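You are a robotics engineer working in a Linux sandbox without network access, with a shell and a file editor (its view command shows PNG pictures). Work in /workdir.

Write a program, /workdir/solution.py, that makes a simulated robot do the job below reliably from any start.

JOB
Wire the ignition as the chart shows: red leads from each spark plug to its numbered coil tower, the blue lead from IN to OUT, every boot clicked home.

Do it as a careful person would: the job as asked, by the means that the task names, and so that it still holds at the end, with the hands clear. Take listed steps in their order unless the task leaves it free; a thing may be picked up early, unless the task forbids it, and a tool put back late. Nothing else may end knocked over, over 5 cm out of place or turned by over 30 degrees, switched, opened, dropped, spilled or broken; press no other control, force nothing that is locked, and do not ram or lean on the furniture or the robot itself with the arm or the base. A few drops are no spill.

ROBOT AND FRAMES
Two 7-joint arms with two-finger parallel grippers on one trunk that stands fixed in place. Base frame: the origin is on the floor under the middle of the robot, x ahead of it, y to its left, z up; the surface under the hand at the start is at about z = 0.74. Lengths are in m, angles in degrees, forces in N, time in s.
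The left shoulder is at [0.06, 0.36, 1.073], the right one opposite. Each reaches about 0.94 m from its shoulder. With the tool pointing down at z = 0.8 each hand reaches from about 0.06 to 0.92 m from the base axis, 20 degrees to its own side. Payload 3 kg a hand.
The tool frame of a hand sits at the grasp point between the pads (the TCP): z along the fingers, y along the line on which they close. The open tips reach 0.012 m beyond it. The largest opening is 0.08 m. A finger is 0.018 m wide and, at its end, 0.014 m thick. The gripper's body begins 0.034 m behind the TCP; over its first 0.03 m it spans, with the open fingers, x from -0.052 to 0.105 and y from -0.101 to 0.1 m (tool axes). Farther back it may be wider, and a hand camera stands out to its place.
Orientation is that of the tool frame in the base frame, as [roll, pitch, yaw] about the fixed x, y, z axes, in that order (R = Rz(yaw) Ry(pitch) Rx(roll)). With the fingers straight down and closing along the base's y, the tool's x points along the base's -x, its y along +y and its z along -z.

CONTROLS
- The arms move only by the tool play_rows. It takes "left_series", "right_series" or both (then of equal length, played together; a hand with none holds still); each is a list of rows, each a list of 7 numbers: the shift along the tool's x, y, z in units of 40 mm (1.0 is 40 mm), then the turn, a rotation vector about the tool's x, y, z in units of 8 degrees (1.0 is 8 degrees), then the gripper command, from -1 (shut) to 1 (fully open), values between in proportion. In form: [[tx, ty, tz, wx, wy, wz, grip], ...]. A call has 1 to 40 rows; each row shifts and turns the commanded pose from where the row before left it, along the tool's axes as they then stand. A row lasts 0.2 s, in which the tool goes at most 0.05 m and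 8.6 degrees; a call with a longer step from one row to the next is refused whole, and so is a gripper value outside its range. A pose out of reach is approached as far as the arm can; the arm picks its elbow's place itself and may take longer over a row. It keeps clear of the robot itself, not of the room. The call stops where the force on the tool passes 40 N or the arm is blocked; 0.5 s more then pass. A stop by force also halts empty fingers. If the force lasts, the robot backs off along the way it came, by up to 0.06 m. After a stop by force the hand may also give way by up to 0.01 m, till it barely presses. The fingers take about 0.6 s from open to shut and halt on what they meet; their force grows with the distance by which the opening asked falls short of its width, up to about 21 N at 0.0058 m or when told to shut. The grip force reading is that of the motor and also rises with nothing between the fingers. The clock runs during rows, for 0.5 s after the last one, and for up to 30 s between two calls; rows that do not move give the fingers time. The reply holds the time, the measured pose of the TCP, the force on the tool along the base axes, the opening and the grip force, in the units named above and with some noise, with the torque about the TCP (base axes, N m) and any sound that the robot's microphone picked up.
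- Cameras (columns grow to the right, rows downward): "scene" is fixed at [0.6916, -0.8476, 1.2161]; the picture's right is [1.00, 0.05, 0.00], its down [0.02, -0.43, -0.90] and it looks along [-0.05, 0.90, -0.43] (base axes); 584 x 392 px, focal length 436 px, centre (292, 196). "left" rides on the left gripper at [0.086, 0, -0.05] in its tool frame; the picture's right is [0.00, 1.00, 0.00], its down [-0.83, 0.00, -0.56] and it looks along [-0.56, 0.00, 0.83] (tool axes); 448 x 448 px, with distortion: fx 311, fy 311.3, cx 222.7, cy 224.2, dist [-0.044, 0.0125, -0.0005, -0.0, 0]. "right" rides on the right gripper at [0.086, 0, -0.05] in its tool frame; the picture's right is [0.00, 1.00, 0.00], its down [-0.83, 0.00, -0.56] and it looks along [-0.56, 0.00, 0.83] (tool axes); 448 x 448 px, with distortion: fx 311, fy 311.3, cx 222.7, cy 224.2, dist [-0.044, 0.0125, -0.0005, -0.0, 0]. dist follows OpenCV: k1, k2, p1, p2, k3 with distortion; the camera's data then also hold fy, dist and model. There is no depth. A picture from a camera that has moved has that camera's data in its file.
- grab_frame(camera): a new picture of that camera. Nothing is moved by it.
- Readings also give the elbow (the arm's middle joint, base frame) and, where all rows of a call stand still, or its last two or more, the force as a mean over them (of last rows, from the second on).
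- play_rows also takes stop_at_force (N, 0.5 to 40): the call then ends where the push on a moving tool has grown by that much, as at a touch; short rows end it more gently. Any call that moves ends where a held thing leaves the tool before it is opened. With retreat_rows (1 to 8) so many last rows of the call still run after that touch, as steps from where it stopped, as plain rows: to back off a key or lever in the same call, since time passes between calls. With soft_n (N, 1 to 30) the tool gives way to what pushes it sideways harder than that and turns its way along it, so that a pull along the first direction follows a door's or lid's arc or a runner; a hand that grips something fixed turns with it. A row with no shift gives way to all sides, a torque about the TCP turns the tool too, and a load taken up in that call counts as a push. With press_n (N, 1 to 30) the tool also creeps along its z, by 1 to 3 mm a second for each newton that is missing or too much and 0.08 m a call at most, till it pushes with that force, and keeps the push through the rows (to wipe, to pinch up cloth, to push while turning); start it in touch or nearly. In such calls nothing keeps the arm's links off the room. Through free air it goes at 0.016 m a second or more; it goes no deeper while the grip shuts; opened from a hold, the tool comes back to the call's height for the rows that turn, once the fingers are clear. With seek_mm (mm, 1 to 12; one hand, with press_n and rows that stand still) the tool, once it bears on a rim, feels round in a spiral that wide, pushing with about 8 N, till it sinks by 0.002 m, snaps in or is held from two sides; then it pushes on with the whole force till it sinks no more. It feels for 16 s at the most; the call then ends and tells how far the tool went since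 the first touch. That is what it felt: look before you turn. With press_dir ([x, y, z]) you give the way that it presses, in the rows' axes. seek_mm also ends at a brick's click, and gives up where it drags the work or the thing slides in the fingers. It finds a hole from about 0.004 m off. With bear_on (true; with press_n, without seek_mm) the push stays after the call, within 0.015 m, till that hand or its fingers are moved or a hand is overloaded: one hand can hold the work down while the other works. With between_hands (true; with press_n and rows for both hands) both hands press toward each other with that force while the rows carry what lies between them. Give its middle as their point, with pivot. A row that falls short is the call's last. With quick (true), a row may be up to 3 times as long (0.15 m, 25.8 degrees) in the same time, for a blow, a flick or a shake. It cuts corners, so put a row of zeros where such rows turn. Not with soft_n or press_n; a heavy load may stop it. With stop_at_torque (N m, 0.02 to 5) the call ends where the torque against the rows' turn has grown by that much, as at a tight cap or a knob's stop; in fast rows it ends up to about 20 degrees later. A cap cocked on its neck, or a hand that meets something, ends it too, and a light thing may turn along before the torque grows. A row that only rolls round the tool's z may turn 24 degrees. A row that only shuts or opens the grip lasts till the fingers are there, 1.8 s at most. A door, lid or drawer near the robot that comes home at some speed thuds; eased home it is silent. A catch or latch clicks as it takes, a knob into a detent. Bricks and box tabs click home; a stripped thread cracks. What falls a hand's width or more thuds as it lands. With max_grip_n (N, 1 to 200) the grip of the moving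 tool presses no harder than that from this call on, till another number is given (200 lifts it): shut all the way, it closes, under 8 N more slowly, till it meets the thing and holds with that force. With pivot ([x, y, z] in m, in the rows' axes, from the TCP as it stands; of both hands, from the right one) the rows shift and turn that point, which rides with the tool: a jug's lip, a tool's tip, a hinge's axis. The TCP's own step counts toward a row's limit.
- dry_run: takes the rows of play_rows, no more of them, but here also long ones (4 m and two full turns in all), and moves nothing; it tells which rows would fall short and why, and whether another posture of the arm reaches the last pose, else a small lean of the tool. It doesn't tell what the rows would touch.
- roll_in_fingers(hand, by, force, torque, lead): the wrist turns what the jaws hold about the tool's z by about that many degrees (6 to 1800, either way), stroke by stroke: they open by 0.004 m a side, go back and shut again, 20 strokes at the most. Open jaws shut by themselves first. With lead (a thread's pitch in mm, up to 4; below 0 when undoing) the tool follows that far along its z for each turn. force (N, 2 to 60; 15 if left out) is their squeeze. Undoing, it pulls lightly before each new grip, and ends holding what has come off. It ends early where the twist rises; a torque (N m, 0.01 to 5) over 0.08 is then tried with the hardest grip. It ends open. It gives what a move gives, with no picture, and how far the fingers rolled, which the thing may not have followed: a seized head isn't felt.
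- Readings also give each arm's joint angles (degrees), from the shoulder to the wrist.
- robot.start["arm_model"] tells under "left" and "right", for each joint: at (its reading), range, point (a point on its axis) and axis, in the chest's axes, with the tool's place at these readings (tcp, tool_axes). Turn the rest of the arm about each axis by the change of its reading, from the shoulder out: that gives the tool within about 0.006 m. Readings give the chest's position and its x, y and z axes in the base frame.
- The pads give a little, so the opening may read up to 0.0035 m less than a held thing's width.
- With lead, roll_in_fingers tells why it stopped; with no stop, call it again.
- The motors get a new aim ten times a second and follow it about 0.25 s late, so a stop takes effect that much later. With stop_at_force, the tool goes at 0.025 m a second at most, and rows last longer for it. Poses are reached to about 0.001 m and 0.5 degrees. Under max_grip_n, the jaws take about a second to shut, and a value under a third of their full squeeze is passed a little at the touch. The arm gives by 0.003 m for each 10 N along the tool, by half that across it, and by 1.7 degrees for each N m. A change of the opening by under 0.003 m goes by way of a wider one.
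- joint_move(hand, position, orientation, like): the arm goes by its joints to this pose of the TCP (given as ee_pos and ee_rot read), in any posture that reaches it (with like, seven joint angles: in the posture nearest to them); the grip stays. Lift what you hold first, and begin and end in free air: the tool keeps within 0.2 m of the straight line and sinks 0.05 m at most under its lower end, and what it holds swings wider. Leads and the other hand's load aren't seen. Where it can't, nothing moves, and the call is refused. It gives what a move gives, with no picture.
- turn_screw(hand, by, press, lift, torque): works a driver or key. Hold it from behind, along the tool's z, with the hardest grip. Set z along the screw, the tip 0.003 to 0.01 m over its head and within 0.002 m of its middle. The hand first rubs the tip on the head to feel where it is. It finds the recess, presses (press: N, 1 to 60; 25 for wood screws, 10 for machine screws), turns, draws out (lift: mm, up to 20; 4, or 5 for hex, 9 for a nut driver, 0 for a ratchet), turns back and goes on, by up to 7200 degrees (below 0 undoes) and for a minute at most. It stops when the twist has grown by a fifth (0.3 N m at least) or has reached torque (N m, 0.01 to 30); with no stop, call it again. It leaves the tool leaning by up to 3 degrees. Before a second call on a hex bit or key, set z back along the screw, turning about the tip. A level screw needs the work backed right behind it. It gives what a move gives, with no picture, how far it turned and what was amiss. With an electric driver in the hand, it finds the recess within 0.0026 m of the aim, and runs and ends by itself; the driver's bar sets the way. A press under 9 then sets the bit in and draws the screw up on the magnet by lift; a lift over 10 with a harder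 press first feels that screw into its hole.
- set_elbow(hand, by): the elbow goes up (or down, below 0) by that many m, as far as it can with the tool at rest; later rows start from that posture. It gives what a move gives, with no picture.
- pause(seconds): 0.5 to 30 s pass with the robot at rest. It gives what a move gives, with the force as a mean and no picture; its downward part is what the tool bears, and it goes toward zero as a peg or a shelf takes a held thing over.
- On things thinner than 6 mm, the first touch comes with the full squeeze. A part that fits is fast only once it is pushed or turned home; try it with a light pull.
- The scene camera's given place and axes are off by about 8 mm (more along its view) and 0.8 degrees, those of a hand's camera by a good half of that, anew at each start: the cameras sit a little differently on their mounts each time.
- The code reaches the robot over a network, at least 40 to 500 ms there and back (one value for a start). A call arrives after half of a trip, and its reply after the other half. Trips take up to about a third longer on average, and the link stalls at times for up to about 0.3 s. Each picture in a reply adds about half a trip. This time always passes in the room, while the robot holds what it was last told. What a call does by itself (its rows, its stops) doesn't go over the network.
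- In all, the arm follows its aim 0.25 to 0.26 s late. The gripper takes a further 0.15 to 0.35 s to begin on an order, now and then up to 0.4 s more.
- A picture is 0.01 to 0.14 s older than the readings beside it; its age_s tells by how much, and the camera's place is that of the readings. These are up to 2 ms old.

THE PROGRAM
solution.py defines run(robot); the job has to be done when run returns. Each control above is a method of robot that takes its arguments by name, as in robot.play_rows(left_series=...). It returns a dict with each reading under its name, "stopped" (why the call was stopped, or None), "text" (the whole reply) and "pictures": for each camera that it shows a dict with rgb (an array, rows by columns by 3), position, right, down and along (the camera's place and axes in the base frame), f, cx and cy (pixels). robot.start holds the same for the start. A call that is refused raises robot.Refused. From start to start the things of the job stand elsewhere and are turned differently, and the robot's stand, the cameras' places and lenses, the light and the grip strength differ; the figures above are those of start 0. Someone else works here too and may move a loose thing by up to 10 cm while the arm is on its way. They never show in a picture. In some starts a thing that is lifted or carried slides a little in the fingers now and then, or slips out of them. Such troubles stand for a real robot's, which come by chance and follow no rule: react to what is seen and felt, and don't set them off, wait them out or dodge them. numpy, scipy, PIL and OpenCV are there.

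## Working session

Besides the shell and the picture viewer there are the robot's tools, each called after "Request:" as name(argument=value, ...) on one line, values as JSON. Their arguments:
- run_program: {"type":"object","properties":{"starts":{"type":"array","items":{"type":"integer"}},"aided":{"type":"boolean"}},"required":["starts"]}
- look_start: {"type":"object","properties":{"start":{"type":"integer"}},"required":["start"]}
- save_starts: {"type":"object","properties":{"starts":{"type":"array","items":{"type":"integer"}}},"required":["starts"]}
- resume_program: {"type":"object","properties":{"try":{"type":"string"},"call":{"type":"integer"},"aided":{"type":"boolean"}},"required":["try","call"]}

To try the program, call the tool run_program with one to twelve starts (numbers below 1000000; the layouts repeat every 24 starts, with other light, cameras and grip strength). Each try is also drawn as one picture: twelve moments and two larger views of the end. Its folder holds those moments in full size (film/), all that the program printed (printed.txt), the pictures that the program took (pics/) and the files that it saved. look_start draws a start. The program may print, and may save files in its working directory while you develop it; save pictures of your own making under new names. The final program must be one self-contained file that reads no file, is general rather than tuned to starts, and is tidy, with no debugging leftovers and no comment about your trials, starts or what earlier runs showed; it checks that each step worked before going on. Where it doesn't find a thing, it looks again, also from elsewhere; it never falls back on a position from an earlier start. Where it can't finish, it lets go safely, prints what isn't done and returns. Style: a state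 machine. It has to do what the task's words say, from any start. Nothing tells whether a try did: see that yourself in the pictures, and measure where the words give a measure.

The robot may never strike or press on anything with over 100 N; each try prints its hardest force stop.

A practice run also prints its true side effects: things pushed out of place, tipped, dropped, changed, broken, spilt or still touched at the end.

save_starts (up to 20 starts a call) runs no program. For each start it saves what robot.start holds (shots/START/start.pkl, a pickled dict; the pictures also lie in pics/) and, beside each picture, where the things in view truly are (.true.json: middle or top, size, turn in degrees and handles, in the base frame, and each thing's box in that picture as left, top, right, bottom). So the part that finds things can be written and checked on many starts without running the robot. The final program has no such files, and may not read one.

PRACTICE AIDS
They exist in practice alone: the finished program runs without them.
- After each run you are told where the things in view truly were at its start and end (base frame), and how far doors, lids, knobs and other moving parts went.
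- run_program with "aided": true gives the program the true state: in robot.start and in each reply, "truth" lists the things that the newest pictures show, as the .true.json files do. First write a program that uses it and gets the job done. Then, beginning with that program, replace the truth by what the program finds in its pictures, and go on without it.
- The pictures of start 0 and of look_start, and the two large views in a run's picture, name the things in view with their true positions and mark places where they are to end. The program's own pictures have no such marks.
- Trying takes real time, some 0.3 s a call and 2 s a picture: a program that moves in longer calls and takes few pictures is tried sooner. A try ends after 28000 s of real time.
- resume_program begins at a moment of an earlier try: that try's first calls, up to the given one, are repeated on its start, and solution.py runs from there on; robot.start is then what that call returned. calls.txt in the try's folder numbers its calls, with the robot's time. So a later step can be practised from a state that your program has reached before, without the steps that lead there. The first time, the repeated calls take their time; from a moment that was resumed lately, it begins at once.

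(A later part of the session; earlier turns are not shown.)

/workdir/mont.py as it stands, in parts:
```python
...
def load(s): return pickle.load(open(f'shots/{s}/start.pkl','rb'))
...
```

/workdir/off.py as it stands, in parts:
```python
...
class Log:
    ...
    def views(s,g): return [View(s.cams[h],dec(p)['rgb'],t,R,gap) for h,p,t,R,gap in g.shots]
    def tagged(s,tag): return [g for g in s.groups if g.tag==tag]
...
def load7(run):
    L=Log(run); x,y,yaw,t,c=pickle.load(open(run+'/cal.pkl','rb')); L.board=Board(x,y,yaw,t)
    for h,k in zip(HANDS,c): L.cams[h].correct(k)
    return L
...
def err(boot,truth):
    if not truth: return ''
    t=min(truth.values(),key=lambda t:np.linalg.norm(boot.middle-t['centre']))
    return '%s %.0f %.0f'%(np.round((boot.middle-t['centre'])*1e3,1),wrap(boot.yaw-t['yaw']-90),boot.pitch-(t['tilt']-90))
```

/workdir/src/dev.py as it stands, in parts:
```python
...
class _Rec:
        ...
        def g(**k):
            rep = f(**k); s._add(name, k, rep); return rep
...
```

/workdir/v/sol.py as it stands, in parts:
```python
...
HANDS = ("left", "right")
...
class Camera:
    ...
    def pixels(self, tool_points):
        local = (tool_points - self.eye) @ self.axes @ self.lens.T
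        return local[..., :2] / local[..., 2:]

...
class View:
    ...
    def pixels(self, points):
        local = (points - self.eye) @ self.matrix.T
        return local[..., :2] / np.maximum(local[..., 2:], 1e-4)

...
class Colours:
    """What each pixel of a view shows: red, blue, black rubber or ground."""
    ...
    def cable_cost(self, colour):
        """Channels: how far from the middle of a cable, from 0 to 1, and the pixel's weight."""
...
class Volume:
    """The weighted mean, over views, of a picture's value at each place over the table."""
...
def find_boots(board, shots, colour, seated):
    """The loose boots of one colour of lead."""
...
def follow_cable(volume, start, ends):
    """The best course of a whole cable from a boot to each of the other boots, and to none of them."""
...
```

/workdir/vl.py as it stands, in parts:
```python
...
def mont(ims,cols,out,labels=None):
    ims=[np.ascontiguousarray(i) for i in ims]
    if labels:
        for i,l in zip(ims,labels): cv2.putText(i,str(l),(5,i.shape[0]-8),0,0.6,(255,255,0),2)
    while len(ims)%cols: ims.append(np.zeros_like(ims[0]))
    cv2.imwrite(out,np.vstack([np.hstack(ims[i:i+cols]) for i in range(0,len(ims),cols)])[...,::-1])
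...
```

```bash
cd /workdir && cat off.py t_leads.py vl.py t_cal.py
```

```text
"""offline helpers"""
import pickle,glob,sys,time,types
src=''.join(open(f).read() for f in sorted(glob.glob('/workdir/src/[a-w]_*.py')))
open('/workdir/v/sol.py','w').write(src); sys.path.insert(0,'/workdir/v')
import sol
from sol import *
from vl import mont
np.set_printoptions(precision=4,suppress=True,linewidth=200)
def dec(p): return dict(p,rgb=cv2.imdecode(np.frombuffer(p['rgb'],np.uint8),1)[...,::-1])
class Log:
    def __init__(s,run):
        s.L=pickle.load(open((run if '/' in run else '/workdir/runs/'+run)+'/log.pkl','rb')); s.cams={}; s.groups=[]; r=None; s.board=None
        cur=None
        for i,(name,k,d) in enumerate(s.L):
            if name=='mark':
                cur=types.SimpleNamespace(tag=k,data=d,shots=[],truth={},i=i,t=r['t'],call=sum(1 for e in s.L[1:i] if e[0]!='mark')); s.groups.append(cur)
                if k=='calibrated':
                    s.board=Board(*d['board'])
                    for h in HANDS: s.cams[h].correct(d[h])
                continue
            if 'left_ee_pos' in d: r=d
            for h in HANDS:
                if h in d['pictures']:
                    R=Rotation.from_euler('xyz',r[h+'_ee_rot'],degrees=True).as_matrix()
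                    if h not in s.cams: s.cams[h]=Camera(dec(d['pictures'][h]),R)
                    if cur: cur.shots.append((h,d['pictures'][h],np.array(r[h+'_ee_pos']),R,r[h+'_finger_gap']))
            if cur and d.get('truth') and d['pictures']:
                for t in d['truth']:
                    if 'boot' in t['name']:
                        for k2 in [k2 for k2 in cur.truth if np.linalg.norm(np.subtract(k2,t['centre']))<0.004]: del cur.truth[k2]
                        cur.truth[tuple(t['centre'])]=t
    def views(s,g): return [View(s.cams[h],dec(p)['rgb'],t,R,gap) for h,p,t,R,gap in g.shots]
    def tagged(s,tag): return [g for g in s.groups if g.tag==tag]
def cal7(run):
    L=Log(run); vl=L.views(L.tagged('calleft')[0]); vr=L.views(L.tagged('calright')[0])
    b=board_from_rows(find_row(vl[0],PLUGS),find_row(vr[0],TOWERS))
    L.calviews=vl+vr+L.views(L.tagged('survey')[0])
    ok=calibrate(b,[L.cams[h] for h in HANDS],L.calviews); L.board=b
    return L,ok
def load7(run):
    L=Log(run); x,y,yaw,t,c=pickle.load(open(run+'/cal.pkl','rb')); L.board=Board(x,y,yaw,t)
    for h,k in zip(HANDS,c): L.cams[h].correct(k)
    return L
def mosaic(V,board,leads=(),s=1e-3,label=''):
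    o=np.array([0.85,board.y+0.36,0.745]); grid=(o,-heading(90)*s,-heading(0)*s,(int(1.2/s),int(0.42/s)))
    T=0;W=1e-9
    for v in V:
        j,i=np.meshgrid(np.arange(grid[3][0]),np.arange(grid[3][1])); d=np.hypot(o[0]-i*s-v.eye[0],o[1]-j*s-v.eye[1])
        w=(v.on_plane(v.camera.free_of_fingers(v.gap).astype(np.float32),*grid)>0.99)*np.exp(-d/0.02)*1e9
        T=T+v.on_plane(v.rgb,*grid)*w[...,None]; W=W+w[...,None]
    im=np.ascontiguousarray((T/W).astype(np.uint8))
    px=lambda P:np.round(np.stack([(o[1]-P[...,1])/s,(o[0]-P[...,0])/s],-1)).astype(np.int32)
    for k,l in enumerate(leads):
        c=[(0,255,0),(0,255,255),(255,255,0),(255,0,255),(255,255,255)][k%5]
        cv2.polylines(im,[px(l.path)],False,c,1)
        for e in l.ends: cv2.arrowedLine(im,tuple(map(int,px(e.tail))),tuple(map(int,px(e.middle+e.axis*0.024))),c if e.score else (255,128,0),1,tipLength=0.25)
    cv2.putText(im,label,(5,im.shape[0]-8),0,0.6,(255,255,0),2)
    return im
def err(boot,truth):
    if not truth: return ''
    t=min(truth.values(),key=lambda t:np.linalg.norm(boot.middle-t['centre']))
    return '%s %.0f %.0f'%(np.round((boot.middle-t['centre'])*1e3,1),wrap(boot.yaw-t['yaw']-90),boot.pitch-(t['tilt']-90))
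from off import *
ims=[]
for run in sorted(glob.glob('runs/007*')):
    L=load7(run); g=L.tagged('survey')[0]; V=L.views(g); t=time.time()
    shots=[Colours(v,L.board) for v in V]; t1=time.time()
    leads=[l for c in ('red','blue') for l in find_leads(L.board,shots,c,[])]
    print(run,t1-t,time.time()-t1)
    for l,m in leads:
        print('  ',l.colour,'len %.3f cost %.1f margin %.1f zmax %.3f'%(np.linalg.norm(np.diff(l.path,axis=0),axis=1).sum(),l.cost,m,l.path[:,2].max()),*['| %.2f %s'%(e.score,err(e,g.truth)) for e in l.ends])
    ims.append(mosaic(V,L.board,[l for l,m in leads]))
mont(ims,1,'v/a.png')
import pickle,sys,numpy as np,cv2
def mont(ims,cols,out,labels=None):
    ims=[np.ascontiguousarray(i) for i in ims]
    if labels:
        for i,l in zip(ims,labels): cv2.putText(i,str(l),(5,i.shape[0]-8),0,0.6,(255,255,0),2)
    while len(ims)%cols: ims.append(np.zeros_like(ims[0]))
    cv2.imwrite(out,np.vstack([np.hstack(ims[i:i+cols]) for i in range(0,len(ims),cols)])[...,::-1])
if __name__=='__main__':
    L=pickle.load(open(sys.argv[1]+'/log.pkl','rb'))
    ims=[];lab=[]
    for tag,r in L:
        if r.get('pictures') and tag!='start' and (len(sys.argv)<3 or any(tag.startswith(a) for a in sys.argv[2:])):
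            for c,p in r['pictures'].items():
                im=p['rgb']
                if c=='scene': im=cv2.resize(im,(448,300)); im=np.vstack([im,np.zeros((148,448,3),np.uint8)])
                else: im=im[::-1,::-1]
                ims.append(im);lab.append(tag)
    mont(ims,4,'v/a.png',lab)
from off import *
A=[]
for run in sorted(glob.glob('runs/007*')):
    t=time.time(); L,ok=cal7(run); S=sight_numerals(L.board,L.calviews)
    r=np.array([v.pixels(L.board.numeral(p,f))-px for v,p,f,px in S])
    print(run,ok,L.board,len(S),np.median(abs(r)),[L.cams[h].correction*[1e3,1e3,1e3,57,57,57] for h in HANDS],time.time()-t)
    A.append((L,S))
def res(x):
    sol.NUMERAL_INK[:]=x[:8].reshape(4,2); sol.NUMERAL_MIDDLE['front']=(0,x[8]); sol.NUMERAL_MIDDLE['top']=(x[9],x[10])
    sol.POST_Y[:4]=-x[11]*np.arange(4); sol.POST_Y[4:8]=x[12]-x[13]*np.arange(4)
    out=[1e4*x[:8].reshape(4,2).mean(0)]
    for (L,S),v in zip(A,x[14:].reshape(-1,15)):
        b=L.board; b.x,b.y,b.yaw=v[0],v[1],np.degrees(v[2]); L.cams['left'].correct(v[3:9]); L.cams['right'].correct(v[9:])
        N={(p,f):b.numeral(p,f) for p in range(8) for f in('top','front')}
        out+=[w.pixels(N[p,f])-px for w,p,f,px in S]
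    return np.concatenate(out)
x=np.concatenate([np.zeros(8),[0.823,0.019,0.84,0.06,-0.25,0.045]]+[np.r_[L.board.x,L.board.y,np.radians(L.board.yaw),L.cams['left'].correction,L.cams['right'].correction] for L,S in A])
r=least_squares(res,x,loss='soft_l1',f_scale=0.3,x_scale=0.003); print(r.x[:14]*1e3,np.median(abs(r.fun)),np.sort(abs(r.fun))[-10:]); print(r.x[14:].reshape(-1,15)*1e3)
```

```bash
cd /workdir && time python t_leads.py; ls shots/0 shots/0/pics; cat shots/0/pics/*scene.true.json | head -c 2500
```

```text
runs/007_start0 0.15403103828430176 6.187189102172852
   red len 0.401 cost 11.7 margin 9.3 zmax 0.752 | 0.98 [-0.9  0.5 -0.3] -0 0 | 0.94 [-0.3  0.2 -1.3] 1 2
   red len 0.401 cost 13.6 margin 9.1 zmax 0.749 | 0.90 [-1.6 -0.3 -0.3] -0 0 | 0.90 [-0.4 -0.3 -0.3] 0 0
   red len 0.400 cost 14.1 margin 9.4 zmax 0.749 | 0.95 [-0.9 -0.4 -0.3] -1 0 | 0.98 [-0.6 -0.6 -0.3] 0 0
   red len 0.401 cost 17.8 margin 9.0 zmax 0.749 | 0.90 [-0.9 -0.2 -0.3] 1 0 | 0.73 [-1.3 -0.  -0.3] 1 0
   blue len 0.290 cost 14.3 margin 8.9 zmax 0.760 | 0.84 [ 0.2 -0.7 -0.3] -0 0 | 0.85 [ 0.5 -0.8 -0.3] -1 0
runs/007_start15 0.12732148170471191 6.015363931655884
   red len 0.401 cost 12.6 margin 9.2 zmax 0.750 | 0.95 [-0.7 -0.1 -0.3] -0 0 | 0.97 [-0.7  0.1 -0.3] 0 0
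   red len 0.402 cost 13.2 margin 9.0 zmax 0.750 | 1.03 [-0.2 -0.4 -0.3] -1 0 | 0.95 [-1.1 -0.4 -0.3] -1 0
   red len 0.400 cost 13.6 margin 8.9 zmax 0.749 | 0.99 [-0.4  0.2 -0.3] 0 0 | 0.95 [-0.   0.2 -0.3] -1 1
   red len 0.402 cost 22.5 margin 0.9 zmax 0.761 | 0.63 [-1.1  0.7 -0.3] -0 0 | 0.00 [ 5.4  4.1 -6.5] 7 -5
   blue len 0.296 cost 11.4 margin 8.4 zmax 0.749 | 0.98 [ 0.4 -0.2 -0.3] -0 0 | 0.97 [-0.8 -1.  -0.3] -1 0
runs/007_start4 0.12279748916625977 6.301250457763672
   red len 0.401 cost 12.9 margin 9.4 zmax 0.749 | 0.94 [-1.1  0.6 -0.3] -1 0 | 0.99 [-0.6  0.3 -0.3] -1 0
   red len 0.403 cost 13.5 margin 8.9 zmax 0.758 | 0.94 [-0.2  0.7 -0.3] 0 0 | 0.96 [ 0.2 -0.  -0.3] 1 0
   red len 0.401 cost 14.3 margin 9.3 zmax 0.749 | 0.91 [-0.4  0.9 -0.3] 1 0 | 0.92 [-0.7  0.5 -0.3] 1 0
   red len 0.399 cost 17.0 margin 9.2 zmax 0.749 | 0.90 [-1.3  1.4 -0.3] 0 0 | 0.92 [-1.   0.8 -0.3] -0 0
   blue len 0.296 cost 18.1 margin 8.2 zmax 0.749 | 0.86 [-0.7 -1.2 -0.3] -1 0 | 0.92 [-0.9 -0.7 -0.3] -1 0
runs/007_start8 0.11731958389282227 6.037918329238892
   red len 0.401 cost 10.5 margin 6.0 zmax 0.749 | 0.95 [-0.8 -0.4 -0.3] -2 0 | 0.96 [-1.9  0.7 -0.3] 1 0
   red len 0.401 cost 10.7 margin 9.3 zmax 0.749 | 0.99 [-0.6 -0.  -0.3] 0 0 | 0.99 [-0.2  0.8 -0.3] -0 0
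   red len 0.401 cost 16.0 margin 9.4 zmax 0.749 | 0.98 [-0.6  0.2 -0.3] 0 0 | 1.00 [-0.8 -0.7 -0.3] 1 0
   red len 0.402 cost 28.3 margin 0.1 zmax 0.796 | 0.90 [-1.  -0.6 -0.3] 0 0 | 0.00 [-36.1 -56.   62.3] -2 40
   blue len 0.296 cost 13.6 margin 8.3 zmax 0.749 | 0.96 [-0.5 -1.5 -0.3] -0 0 | 1.01 [-0.7 -0.6 -0.3] -1 0
shots/0:
pics
start.pkl

shots/0/pics:
000_left.json
000_left.png
000_left.true.json
000_right.json
000_right.png
000_right.true.json
000_scene.json
000_scene.png
000_scene.true.json
{"time_s": 0.0, "things": [{"name": "red lead", "centre": [0.638, 0.23, 0.748], "corners": [[0.674, 0.328, 0.75], [0.583, 0.324, 0.749], [0.622, 0.156, 0.748], [0.671, 0.16, 0.752]], "top_z": 0.752, "box": [274, 164, 309, 193]}, {"name": "black lead boot", "centre": [0.579, 0.347, 0.749], "size": [0.018, 0.017, 0.048], "yaw": 11.0, "tilt": 90, "foot_top_z": [0.74, 0.758], "box": [270, 156, 278, 166]}, {"name": "black lead boot", "centre": [0.673, 0.351, 0.75], "size": [0.018, 0.017, 0.048], "yaw": 3.0, "tilt": 88, "foot_top_z": [0.74, 0.76], "box": [304, 156, 310, 166]}, {"name": "red lead", "centre": [0.56, -0.119, 0.744], "corners": [[0.569, -0.016, 0.748], [0.506, -0.17, 0.743], [0.555, -0.195, 0.743], [0.634, -0.047, 0.748]], "top_z": 0.749, "box": [208, 223, 285, 278]}, {"name": "black lead boot", "centre": [0.579, 0.005, 0.749], "size": [0.018, 0.017, 0.048], "yaw": -26.0, "tilt": 90, "foot_top_z": [0.74, 0.757], "box": [252, 211, 269, 226]}, {"name": "black lead boot", "centre": [0.644, -0.026, 0.749], "size": [0.018, 0.017, 0.048], "yaw": -25.0, "tilt": 90, "foot_top_z": [0.74, 0.757], "box": [281, 219, 298, 234]}, {"name": "red lead", "centre": [0.656, -0.255, 0.744], "corners": [[0.66, -0.179, 0.743], [0.607, -0.196, 0.743], [0.643, -0.354, 0.748], [0.714, -0.343,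 0.748]], "top_z": 0.749, "box": [259, 268, 323, 338]}, {"name": "black lead boot", "centre": [0.647, -0.377, 0.749], "size": [0.018, 0.017, 0.048], "yaw": -171.0, "tilt": 90, "foot_top_z": [0.74, 0.757], "box": [269, 337, 284, 370]}, {"name": "black lead boot", "centre": [0.718, -0.366, 0.749], "size": [0.018, 0.017, 0.048], "yaw": -171.0, "tilt": 90, "foot_top_z": [0.74, 0.757], "box": [319, 334, 336, 366]}, {"name": "red lead", "centre": [0.668, 0.18, 0.744], "corners": [[0.666, 0.254, 0.743], [0.615, 0.236, 0.743], [0.672, 0.077, 0.748], [0.737, 0.105, 0.748]], "top_z": 0.749, "box": [281, 175, 331, 205]}, {"name": "black lead boot", "centre": [0.68, 0.056, 0.749], "size": [0.018, 0.017, 0.048], "yaw": -158.0, "tilt": 90, "foot_top_z": [0.74, 0.757], "box": [302, 203, 314, 218]}, {"name": "black lead boot", "centre": [0.746, 0.084, 0.749], "size": [0.018, 0.017, 0.048], "yaw": -157.0, "tilt": 90, "foot_top_z": [0.74, 0.757], "box": [329, 199, 343, 213]}, {"name": "blue lead", "centre": [0.754, -0.362, 0.751], "corners": [[0.783, -0.285, 0.748], [0.712, -0.298, 0.748], [0.735, -0.411, 0.759], [0.783, -0.403, 0.745]], "top_z": 0.763, "box": [321, 311, 382, 379]}, {"name": "blue lead bo
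real	0m26.018s
user	0m36.112s
sys	0m2.066s
```

View /workdir/start0/pics/000_scene.png

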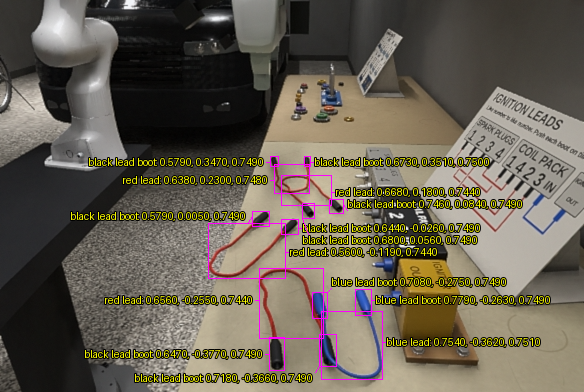

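View /workdir/v/a.png

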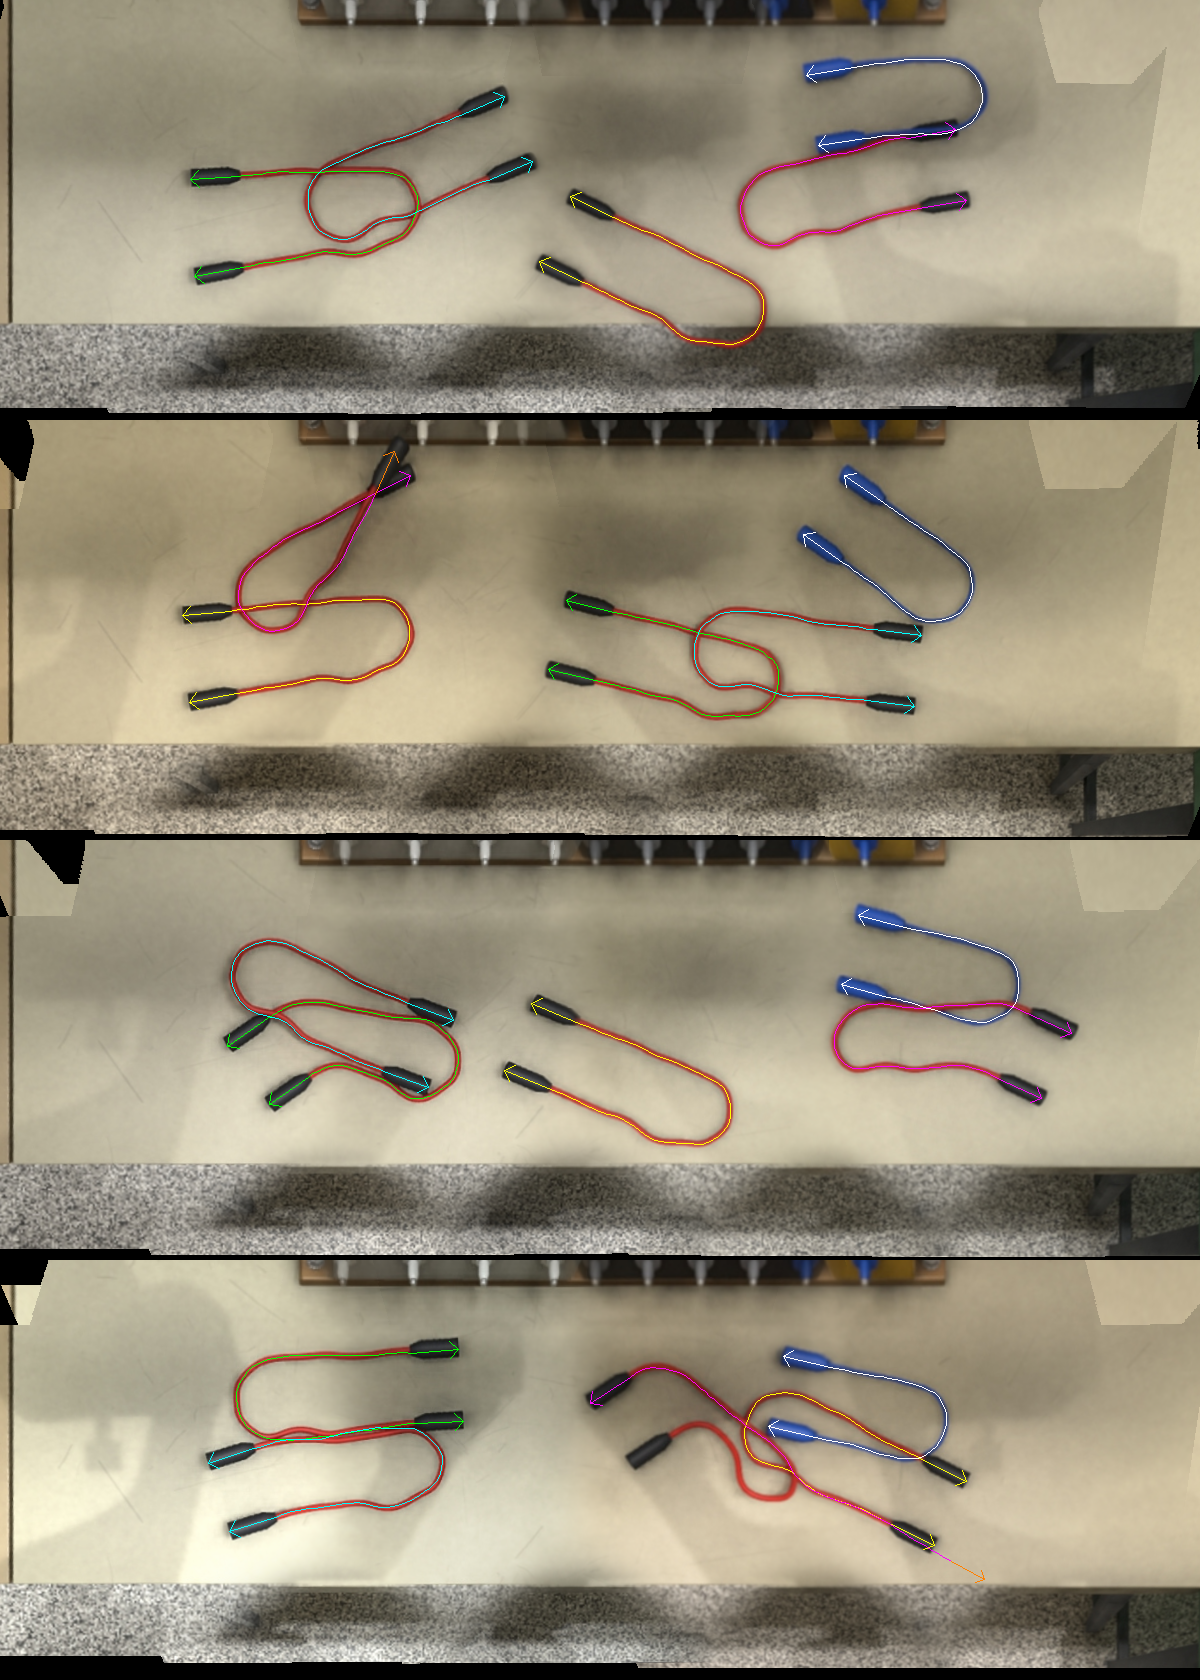

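```bash
cd /workdir && cat > st2.py <<'E'
import json,glob,numpy as np
for s in range(24):
    B={}
    order=[]
    for c in ('scene','left','right'):
        T=json.load(open(f'shots/{s}/pics/000_{c}.true.json'))['things']
        lead=None
        for t in T:
            if t['name'] in('red lead','blue lead'): lead=tuple(t['centre'])+(t['name'][0],t['top_z'])
            elif 'boot' in t['name']: B.setdefault(tuple(t['centre']),(lead,t))
    out=[]
    for k,(l,t) in B.items():
        out.append('%s(%.2f,%.2f,%d%s)'%(t['name'][2],k[0],k[1],(t['yaw']+90+180)%360-180,'' if k[2]<0.752 else ',z%.3f'%k[2]))
    print(s,' '.join(out))
E
python st2.py
```

```text
0 a(0.58,0.35,101) a(0.67,0.35,93) a(0.58,0.01,64) a(0.64,-0.03,65) a(0.65,-0.38,-81) a(0.72,-0.37,-81) a(0.68,0.06,-68) a(0.75,0.08,-67) u(0.71,-0.28,100) u(0.78,-0.26,100)
1 a(0.67,0.25,100) a(0.74,0.26,101) a(0.69,-0.08,96) a(0.76,-0.07,96) a(0.58,-0.31,-88) a(0.65,-0.30,-88) a(0.71,0.18,-110) a(0.78,0.16,-110) u(0.70,-0.34,103) u(0.77,-0.32,103)
2 a(0.57,0.37,95) a(0.65,0.37,95) a(0.66,0.04,113) a(0.72,0.06,113) a(0.57,-0.36,-108) a(0.64,-0.38,-108) a(0.62,0.21,-99) a(0.69,0.20,-99) u(0.71,-0.20,85) u(0.78,-0.20,85)
3 a(0.65,0.31,83) a(0.72,0.30,83) a(0.58,-0.02,91) a(0.65,-0.02,91) a(0.60,-0.40,-91) a(0.68,-0.40,-89) a(0.68,0.23,-106) a(0.74,0.21,-106) u(0.70,-0.15,93) u(0.77,-0.14,93)
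4 a(0.60,0.33,125) a(0.66,0.37,125) a(0.61,0.09,67) a(0.68,0.06,67) a(0.60,-0.40,-115) a(0.67,-0.43,-115) a(0.61,0.21,-111) a(0.68,0.18,-111) u(0.70,-0.25,76) u(0.77,-0.27,76)
5 a(0.57,0.29,62) a(0.63,0.26,62) a(0.57,0.07,70) a(0.64,0.05,70) a(0.58,-0.36,-116) a(0.64,-0.39,-116) a(0.68,0.27,-88) a(0.75,0.28,-88) u(0.68,-0.11,55) u(0.74,-0.14,53)
6 a(0.59,0.31,103) a(0.66,0.33,103) a(0.57,-0.00,119) a(0.64,0.03,119) a(0.65,-0.49,-83) a(0.72,-0.48,-84) a(0.69,0.16,-94) a(0.76,0.15,-94) u(0.69,-0.34,99) u(0.76,-0.33,99)
7 a(0.66,0.33,67) a(0.73,0.30,66) a(0.66,-0.02,81) a(0.73,-0.03,82) a(0.58,-0.30,-79) a(0.65,-0.28,-79) a(0.63,0.22,-85) a(0.70,0.23,-85) u(0.71,-0.23,101) u(0.78,-0.22,101)
8 a(0.59,0.36,107) a(0.66,0.39,107) a(0.66,-0.03,124) a(0.72,0.01,123) a(0.58,-0.30,-117) a(0.64,-0.33,-117) a(0.69,0.18,-86) a(0.76,0.18,-86) u(0.68,-0.17,78) u(0.75,-0.19,78)
9 a(0.58,0.37,100) a(0.65,0.38,99) a(0.66,0.13,82) a(0.73,0.12,82) a(0.63,-0.42,-109) a(0.70,-0.45,-110) a(0.71,0.26,-100) a(0.77,0.24,-105) u(0.68,-0.13,101) u(0.75,-0.11,101)
10 a(0.57,0.30,90) a(0.64,0.30,90) a(0.57,0.05,127) a(0.63,0.09,127) a(0.65,-0.33,-101) a(0.72,-0.34,-101) a(0.61,0.22,-96) a(0.68,0.22,-96) u(0.68,-0.16,66) u(0.74,-0.19,66)
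11 a(0.57,0.25,113) a(0.64,0.28,113) a(0.56,0.03,88) a(0.63,0.03,88) a(0.60,-0.45,-95) a(0.68,-0.45,-95) a(0.73,0.07,-81) a(0.79,0.08,-86) u(0.70,-0.27,96) u(0.78,-0.26,96)
12 a(0.57,0.18,122) a(0.63,0.22,122) a(0.59,-0.03,119) a(0.64,0.01,124) a(0.57,-0.33,-104) a(0.64,-0.35,-106) a(0.69,0.23,-117) a(0.76,0.19,-117) u(0.69,-0.33,124) u(0.75,-0.29,124)
13 a(0.65,0.30,100) a(0.72,0.32,100) a(0.60,0.08,83) a(0.67,0.07,83) a(0.59,-0.42,-62) a(0.67,-0.38,-55) a(0.71,0.15,-82) a(0.79,0.16,-83) u(0.62,-0.22,94) u(0.68,-0.20,97)
14 a(0.58,0.29,90) a(0.65,0.29,90) a(0.69,-0.01,93) a(0.77,-0.01,93) a(0.58,-0.36,-91) a(0.65,-0.36,-91) a(0.71,0.06,-78) a(0.78,0.07,-78) u(0.60,-0.23,93) u(0.68,-0.23,93)
15 a(0.57,0.35,100) a(0.66,0.36,96) a(0.60,-0.01,76) a(0.67,-0.02,76) a(0.57,-0.32,-96) a(0.64,-0.33,-97) a(0.79,0.18,-32,z0.766) a(0.79,0.18,-63) u(0.72,-0.26,55) u(0.78,-0.30,55)
16 a(0.58,0.27,91) a(0.65,0.27,91) a(0.65,-0.08,114) a(0.72,-0.05,114) a(0.56,-0.28,-102) a(0.63,-0.30,-102) a(0.70,0.16,-100) a(0.77,0.15,-100) u(0.70,-0.23,68) u(0.77,-0.25,68)
17 a(0.59,0.27,118) a(0.65,0.30,118) a(0.66,-0.00,114) a(0.72,0.03,113) a(0.55,-0.31,-89) a(0.62,-0.31,-89) a(0.68,0.21,-60) a(0.75,0.24,-60) u(0.71,-0.15,91) u(0.79,-0.15,92)
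18 a(0.56,0.35,92) a(0.63,0.36,92) a(0.65,0.05,105) a(0.72,0.07,105) a(0.59,-0.33,-97) a(0.66,-0.34,-97) a(0.69,0.18,-65) a(0.75,0.21,-65) u(0.68,-0.20,59) u(0.74,-0.24,59)
19 a(0.60,0.43,70) a(0.67,0.41,70) a(0.63,0.07,64) a(0.70,0.04,64) a(0.57,-0.35,-54) a(0.63,-0.31,-54) a(0.70,0.19,-84) a(0.77,0.20,-84) u(0.69,-0.23,107) u(0.76,-0.21,107)
20 a(0.57,0.39,64) a(0.63,0.36,64) a(0.65,0.10,102) a(0.72,0.12,102) a(0.67,-0.44,-75) a(0.73,-0.43,-76) a(0.69,0.27,-83) a(0.76,0.27,-84) u(0.71,-0.15,72) u(0.77,-0.17,71)
21 a(0.57,0.33,77) a(0.64,0.32,77) a(0.64,0.03,119) a(0.70,0.06,118) a(0.59,-0.34,-81) a(0.66,-0.33,-82) a(0.71,0.13,-76) a(0.78,0.15,-76) u(0.68,-0.14,107) u(0.74,-0.12,107)
22 a(0.59,0.32,59) a(0.65,0.29,59) a(0.66,0.09,77) a(0.73,0.08,77) a(0.62,-0.40,-102) a(0.69,-0.41,-104) a(0.70,0.22,-116) a(0.77,0.19,-116) u(0.69,-0.27,84) u(0.77,-0.27,79)
23 a(0.66,0.33,70) a(0.72,0.30,70) a(0.65,0.02,119) a(0.72,0.05,119) a(0.57,-0.40,-73) a(0.64,-0.38,-73) a(0.72,0.16,-100) a(0.79,0.14,-100) u(0.71,-0.28,70) u(0.78,-0.30,70)
```

```bash
cd /workdir && python - <<'E'
import pickle
for r in ('004','005','006'):
    L=pickle.load(open(f'runs/{r}_start1/log.pkl','rb'))
    print(r,[(t,list(x['pictures'])) for t,x in L if x.get('pictures')])
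s=pickle.load(open('shots/0/start.pkl','rb'))
import json
print(json.dumps(s['arm_model'])[:3000])
E
python vl.py runs/004_start1
```

```text
004 [('start', ['scene', 'right', 'left']), ('hand0', ['right']), ('hand90', ['right']), ('above', ['left']), ('down', ['left']), ('shut', ['left']), ('up', ['left']), ('sc1', ['scene']), ('turned', ['left']), ('sc2', ['scene']), ('pre', ['left']), ('side', ['right']), ('in', ['left']), ('side2', ['right']), ('after', ['left']), ('side3', ['right']), ('sc3', ['scene'])]
005 [('start', ['scene', 'right', 'left']), ('a', ['scene']), ('b', ['scene']), ('c', ['scene']), ('d', ['scene']), ('e', ['scene']), ('f', ['scene']), ('g', ['scene']), ('h', ['scene']), ('i', ['scene']), ('j', ['scene']), ('k', ['scene']), ('l', ['right'])]
006 [('start', ['scene', 'right', 'left']), ('s', ['scene']), ('pre', ['right']), ('in', ['right'])]
{"left": {"at": [11.1, 1.43, 4.81, 123.52, -0.15, 55.06, 15.99], "range": [[-164.0, 164.0], [-99.0, 99.0], [-164.0, 164.0], [6.0, 174.0], [-164.0, 164.0], [-33.0, 179.0], [-209.0, 119.0]], "point": [[0.06, 0.36, 0.0], [0.06, 0.36, 0.0], [0.0677, 0.3585, 0.3159], [0.147, 0.3359, 0.3139], [0.4951, 0.2363, 0.1616], [0.4951, 0.2363, 0.1616], [0.5797, 0.2121, 0.0545]], "axis": [[0.0, 0.0, -1.0], [0.1926, 0.9813, 0.0], [-0.0244, 0.0048, -0.9997], [0.2742, 0.9617, -0.0021], [-0.788, 0.2259, 0.5727], [0.2756, 0.9613, 0.0], [0.0, -0.0001, 1.0]], "slides": [false, false, false, false, false, false, false], "tcp": [0.5797, 0.2121, -0.0455], "tool_axes": [[-1.0, 0.0001, 0.0], [0.0001, 1.0, 0.0001], [0.0, 0.0001, -1.0]]}, "right": {"at": [5.39, 3.54, 3.53, 107.71, -0.24, 68.76, 8.99], "range": [[-164.0, 164.0], [-99.0, 99.0], [-164.0, 164.0], [6.0, 174.0], [-164.0, 164.0], [-33.0, 179.0], [-209.0, 119.0]], "point": [[0.06,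 -0.36, 0.0], [0.06, -0.36, 0.0], [0.0794, -0.3582, 0.3154], [0.1608, -0.3454, 0.3103], [0.5439, -0.2851, 0.2481], [0.5439, -0.2851, 0.2481], [0.6308, -0.2713, 0.141]], "axis": [[0.0, 0.0, 1.0], [-0.0939, 0.9956, 0.0], [0.0615, 0.0058, 0.9981], [-0.1549, 0.9879, 0.0038], [0.9206, 0.1457, -0.3624], [-0.1564, 0.9877, 0.0], [-0.0002, 0.0, -1.0]], "slides": [false, false, false, false, false, false, false], "tcp": [0.6307, -0.2713, 0.041], "tool_axes": [[-1.0, -0.0001, 0.0002], [-0.0001, 1.0, 0.0], [-0.0002, 0.0, -1.0]]}}
```

View /workdir/v/a.png

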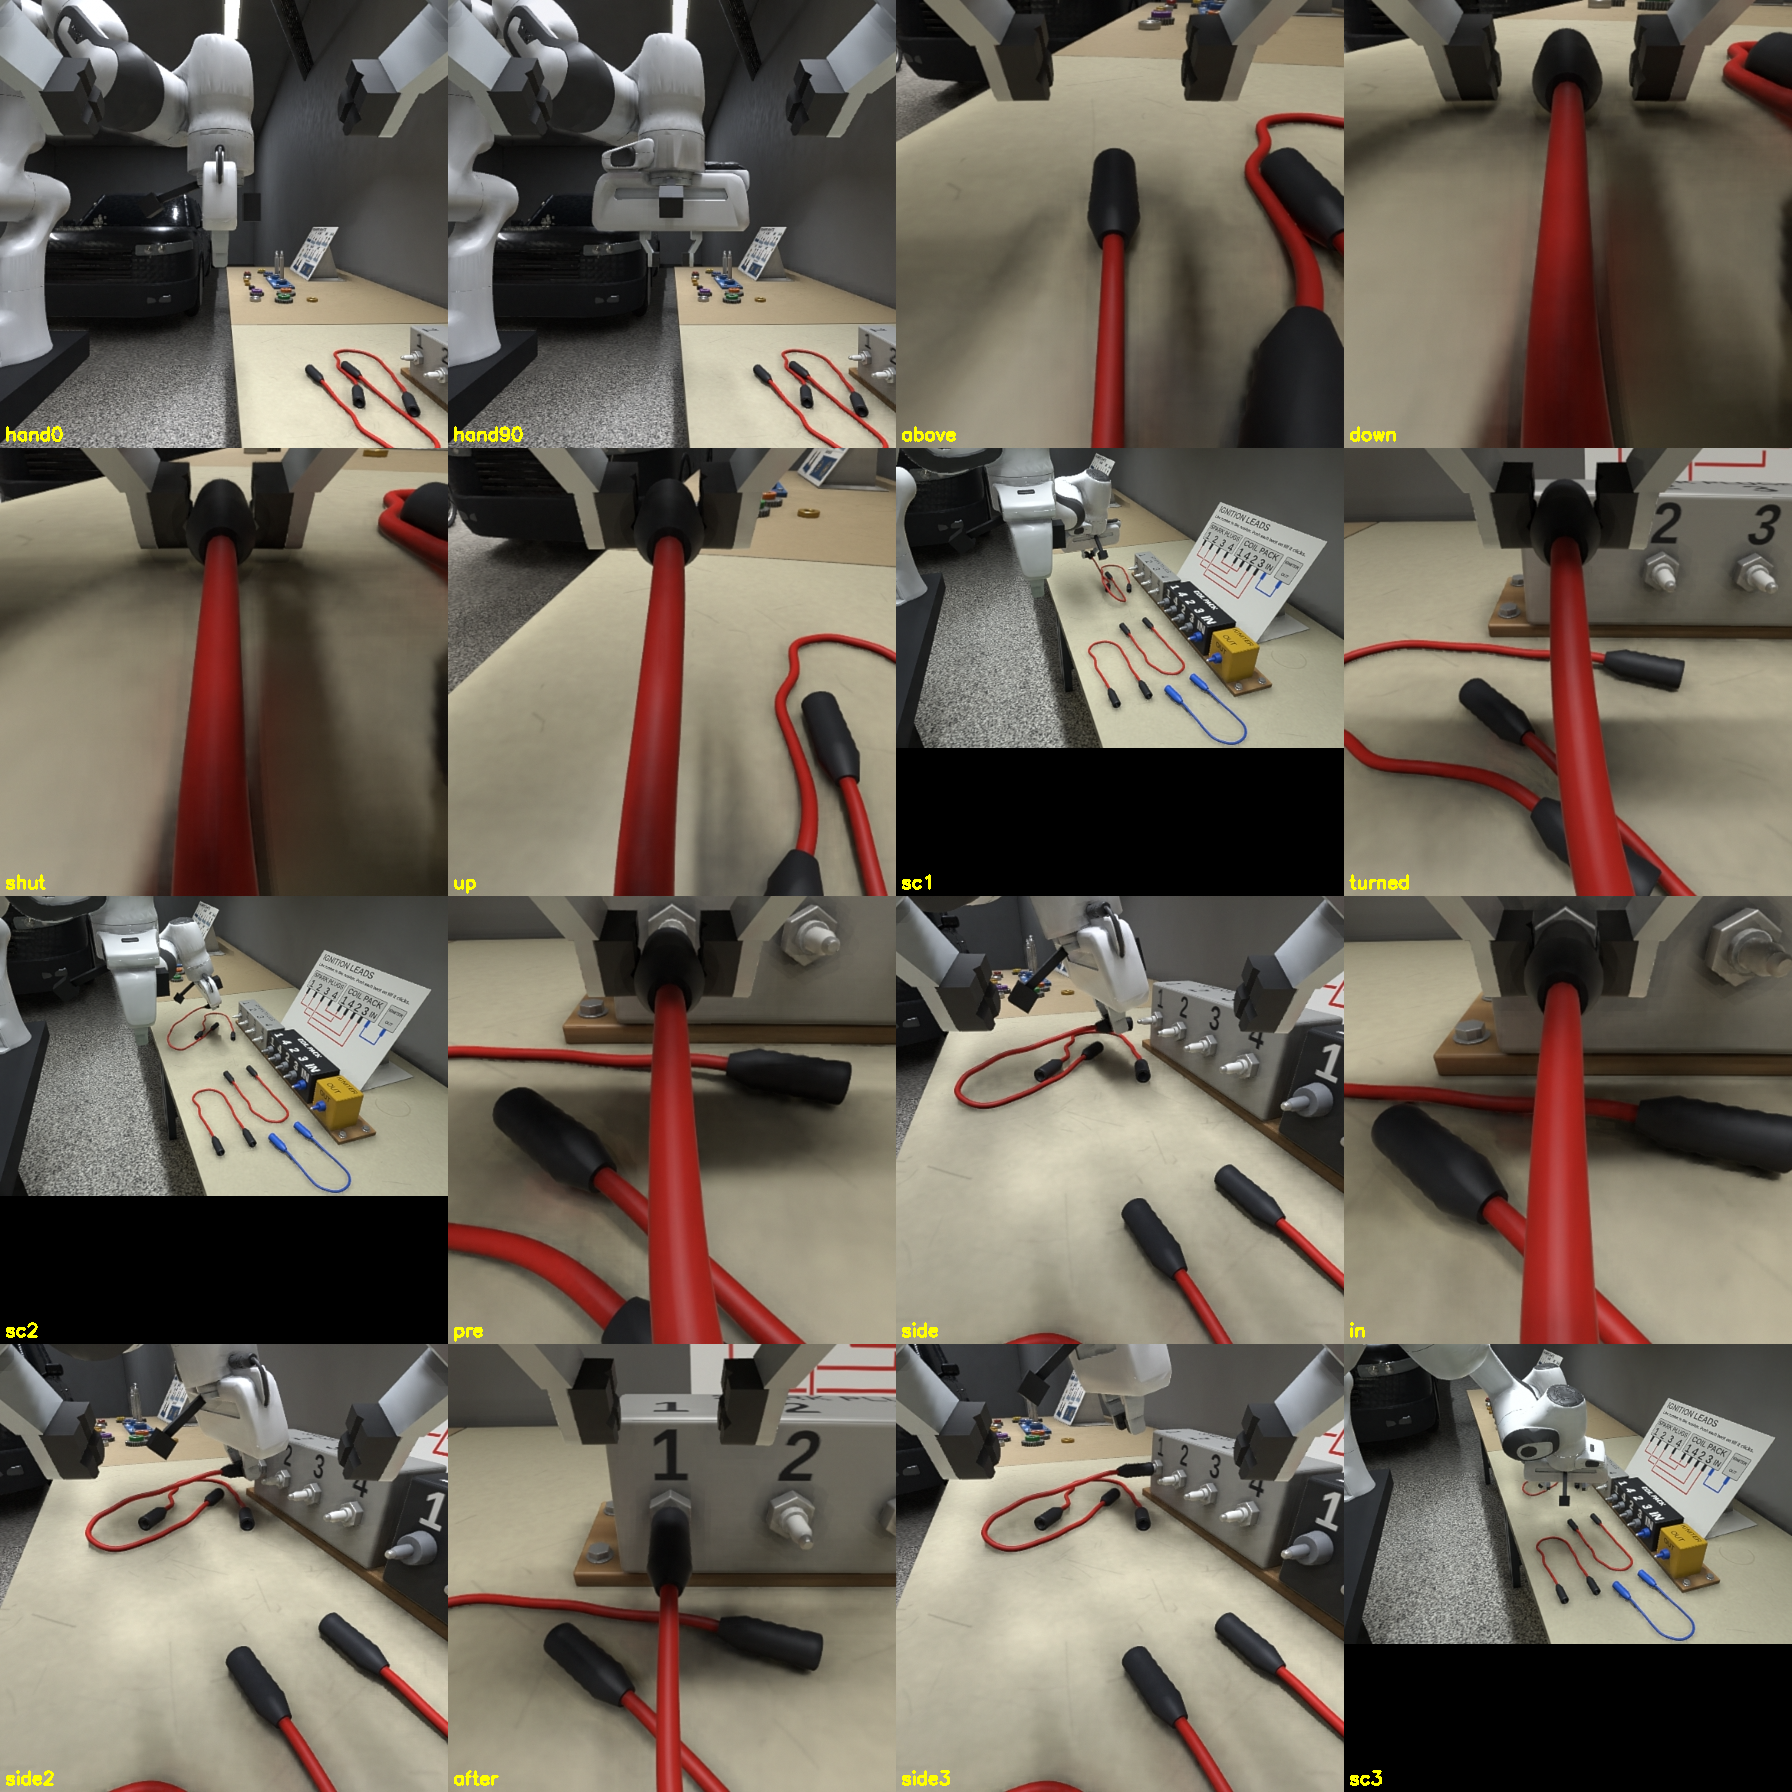

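```bash
cd /workdir && cat > t8.py <<'E'
from off import *
for run in sorted(glob.glob('runs/007*')):
    L=load7(run); print([np.round(L.cams[h].correction*[1e3,1e3,1e3,57,57,57],1) for h in HANDS])
L=load7('runs/007_start8'); g=L.tagged('survey')[0]; V=L.views(g)
shots=[Colours(v,L.board) for v in V]
boots=find_boots(L.board,shots,'red',[])
for b in boots: print(b.middle,b.yaw,b.pitch,b.score,err(b,g.truth))
vol=Volume(L.board,V,[s.cable_cost('red') for s in shots],0.6,0.17)
for i,b in enumerate(boots):
    print(i,[(boots.index(l.ends[1]) if l.ends[1] in boots else None,round(l.cost,1),round(np.linalg.norm(np.diff(l.path,axis=0),axis=1).sum(),3)) for l in follow_cable(vol,b,[e for e in boots if e is not b])])
ims=[]
for v in V:
    p=v.pixels(np.array([0.66,-0.1,0.75]))
    if 0<p[0]<448: ims.append(cv2.resize(cv2.getRectSubPix(v.rgb.astype(np.uint8),(260,180),tuple(p)),None,fx=2,fy=2))
mont(ims,3,'v/a.png')
E
python t8.py
```

```text
[array([-1.2, -7.1,  0.1,  0.3,  0.4,  0.2]), array([-3.3,  3.8, -1.2, -0.3, -0.3,  0.1])]
[array([-0.3,  0.8, -5.6,  0.2,  0.4,  0.1]), array([ 1.6,  0.3, -0. ,  0.4, -0.2, -0.1])]
[array([-1.6,  3.1,  0.1,  0.3,  0. , -0.2]), array([ 3.1, -2.4, -2.5,  0. ,  0.4,  0.4])]
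[array([-10.2,  -2. ,  10.7,   0.1,  -0. ,  -0.1]), array([-2.8, -0.6,  5.2, -0.2, -0.1,  0.1])]
[ 0.5752 -0.2967  0.7487] -116.41029674205174 0.0 1.0007429599761963 [-0.8 -0.7 -0.3] 1 0
[0.6544 0.385  0.7487] 107.4940073652748 0.0 0.9874393701553345 [-0.6 -0.  -0.3] 0 0
[0.5858 0.3638 0.7487] 106.77735323956418 0.0 0.9857292771339417 [-0.2  0.8 -0.3] -0 0
[ 0.6394 -0.3288  0.7487] -116.71690155841523 0.0 0.9816689372062684 [-0.6  0.2 -0.3] 0 0
[ 0.66   -0.0345  0.7487] 123.86429690728235 0.0 0.9656745076179505 [-1.  -0.5 -0.3] -0 0
[0.7591 0.1817 0.7487] -85.38869423953153 0.0 0.9570738554000855 [-1.9  0.7 -0.3] 1 0
[0.6882 0.1766 0.7487] -87.5648639123124 0.0 0.9480583906173706 [-0.8 -0.4 -0.3] -2 0
[0.72   0.0054 0.7487] 123.40395138571583 0.0 0.897642171382904 [-1.  -0.6 -0.3] 0 0
0 [(None, 28.2, np.float64(0.402)), (None, 28.4, np.float64(0.402)), (None, 28.6, np.float64(0.402))]
1 [(2, 10.7, np.float64(0.401)), (None, 20.0, np.float64(0.402)), (None, 20.3, np.float64(0.402)), (None, 21.3, np.float64(0.402))]
2 [(1, 10.9, np.float64(0.401)), (None, 20.0, np.float64(0.402)), (None, 20.2, np.float64(0.402)), (None, 20.4, np.float64(0.402))]
3 [(0, 16.0, np.float64(0.401)), (None, 25.4, np.float64(0.402)), (None, 25.5, np.float64(0.402)), (None, 27.5, np.float64(0.402))]
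4 [(None, 38.3, np.float64(0.402)), (None, 38.3, np.float64(0.402)), (None, 39.4, np.float64(0.402))]
5 [(6, 11.1, np.float64(0.402)), (None, 19.8, np.float64(0.402)), (None, 19.8, np.float64(0.402)), (None, 20.0, np.float64(0.402))]
6 [(5, 10.5, np.float64(0.401)), (None, 19.8, np.float64(0.402)), (None, 19.9, np.float64(0.402)), (None, 20.8, np.float64(0.402))]
7 [(None, 28.3, np.float64(0.402)), (None, 28.4, np.float64(0.402)), (None, 28.5, np.float64(0.402))]
```

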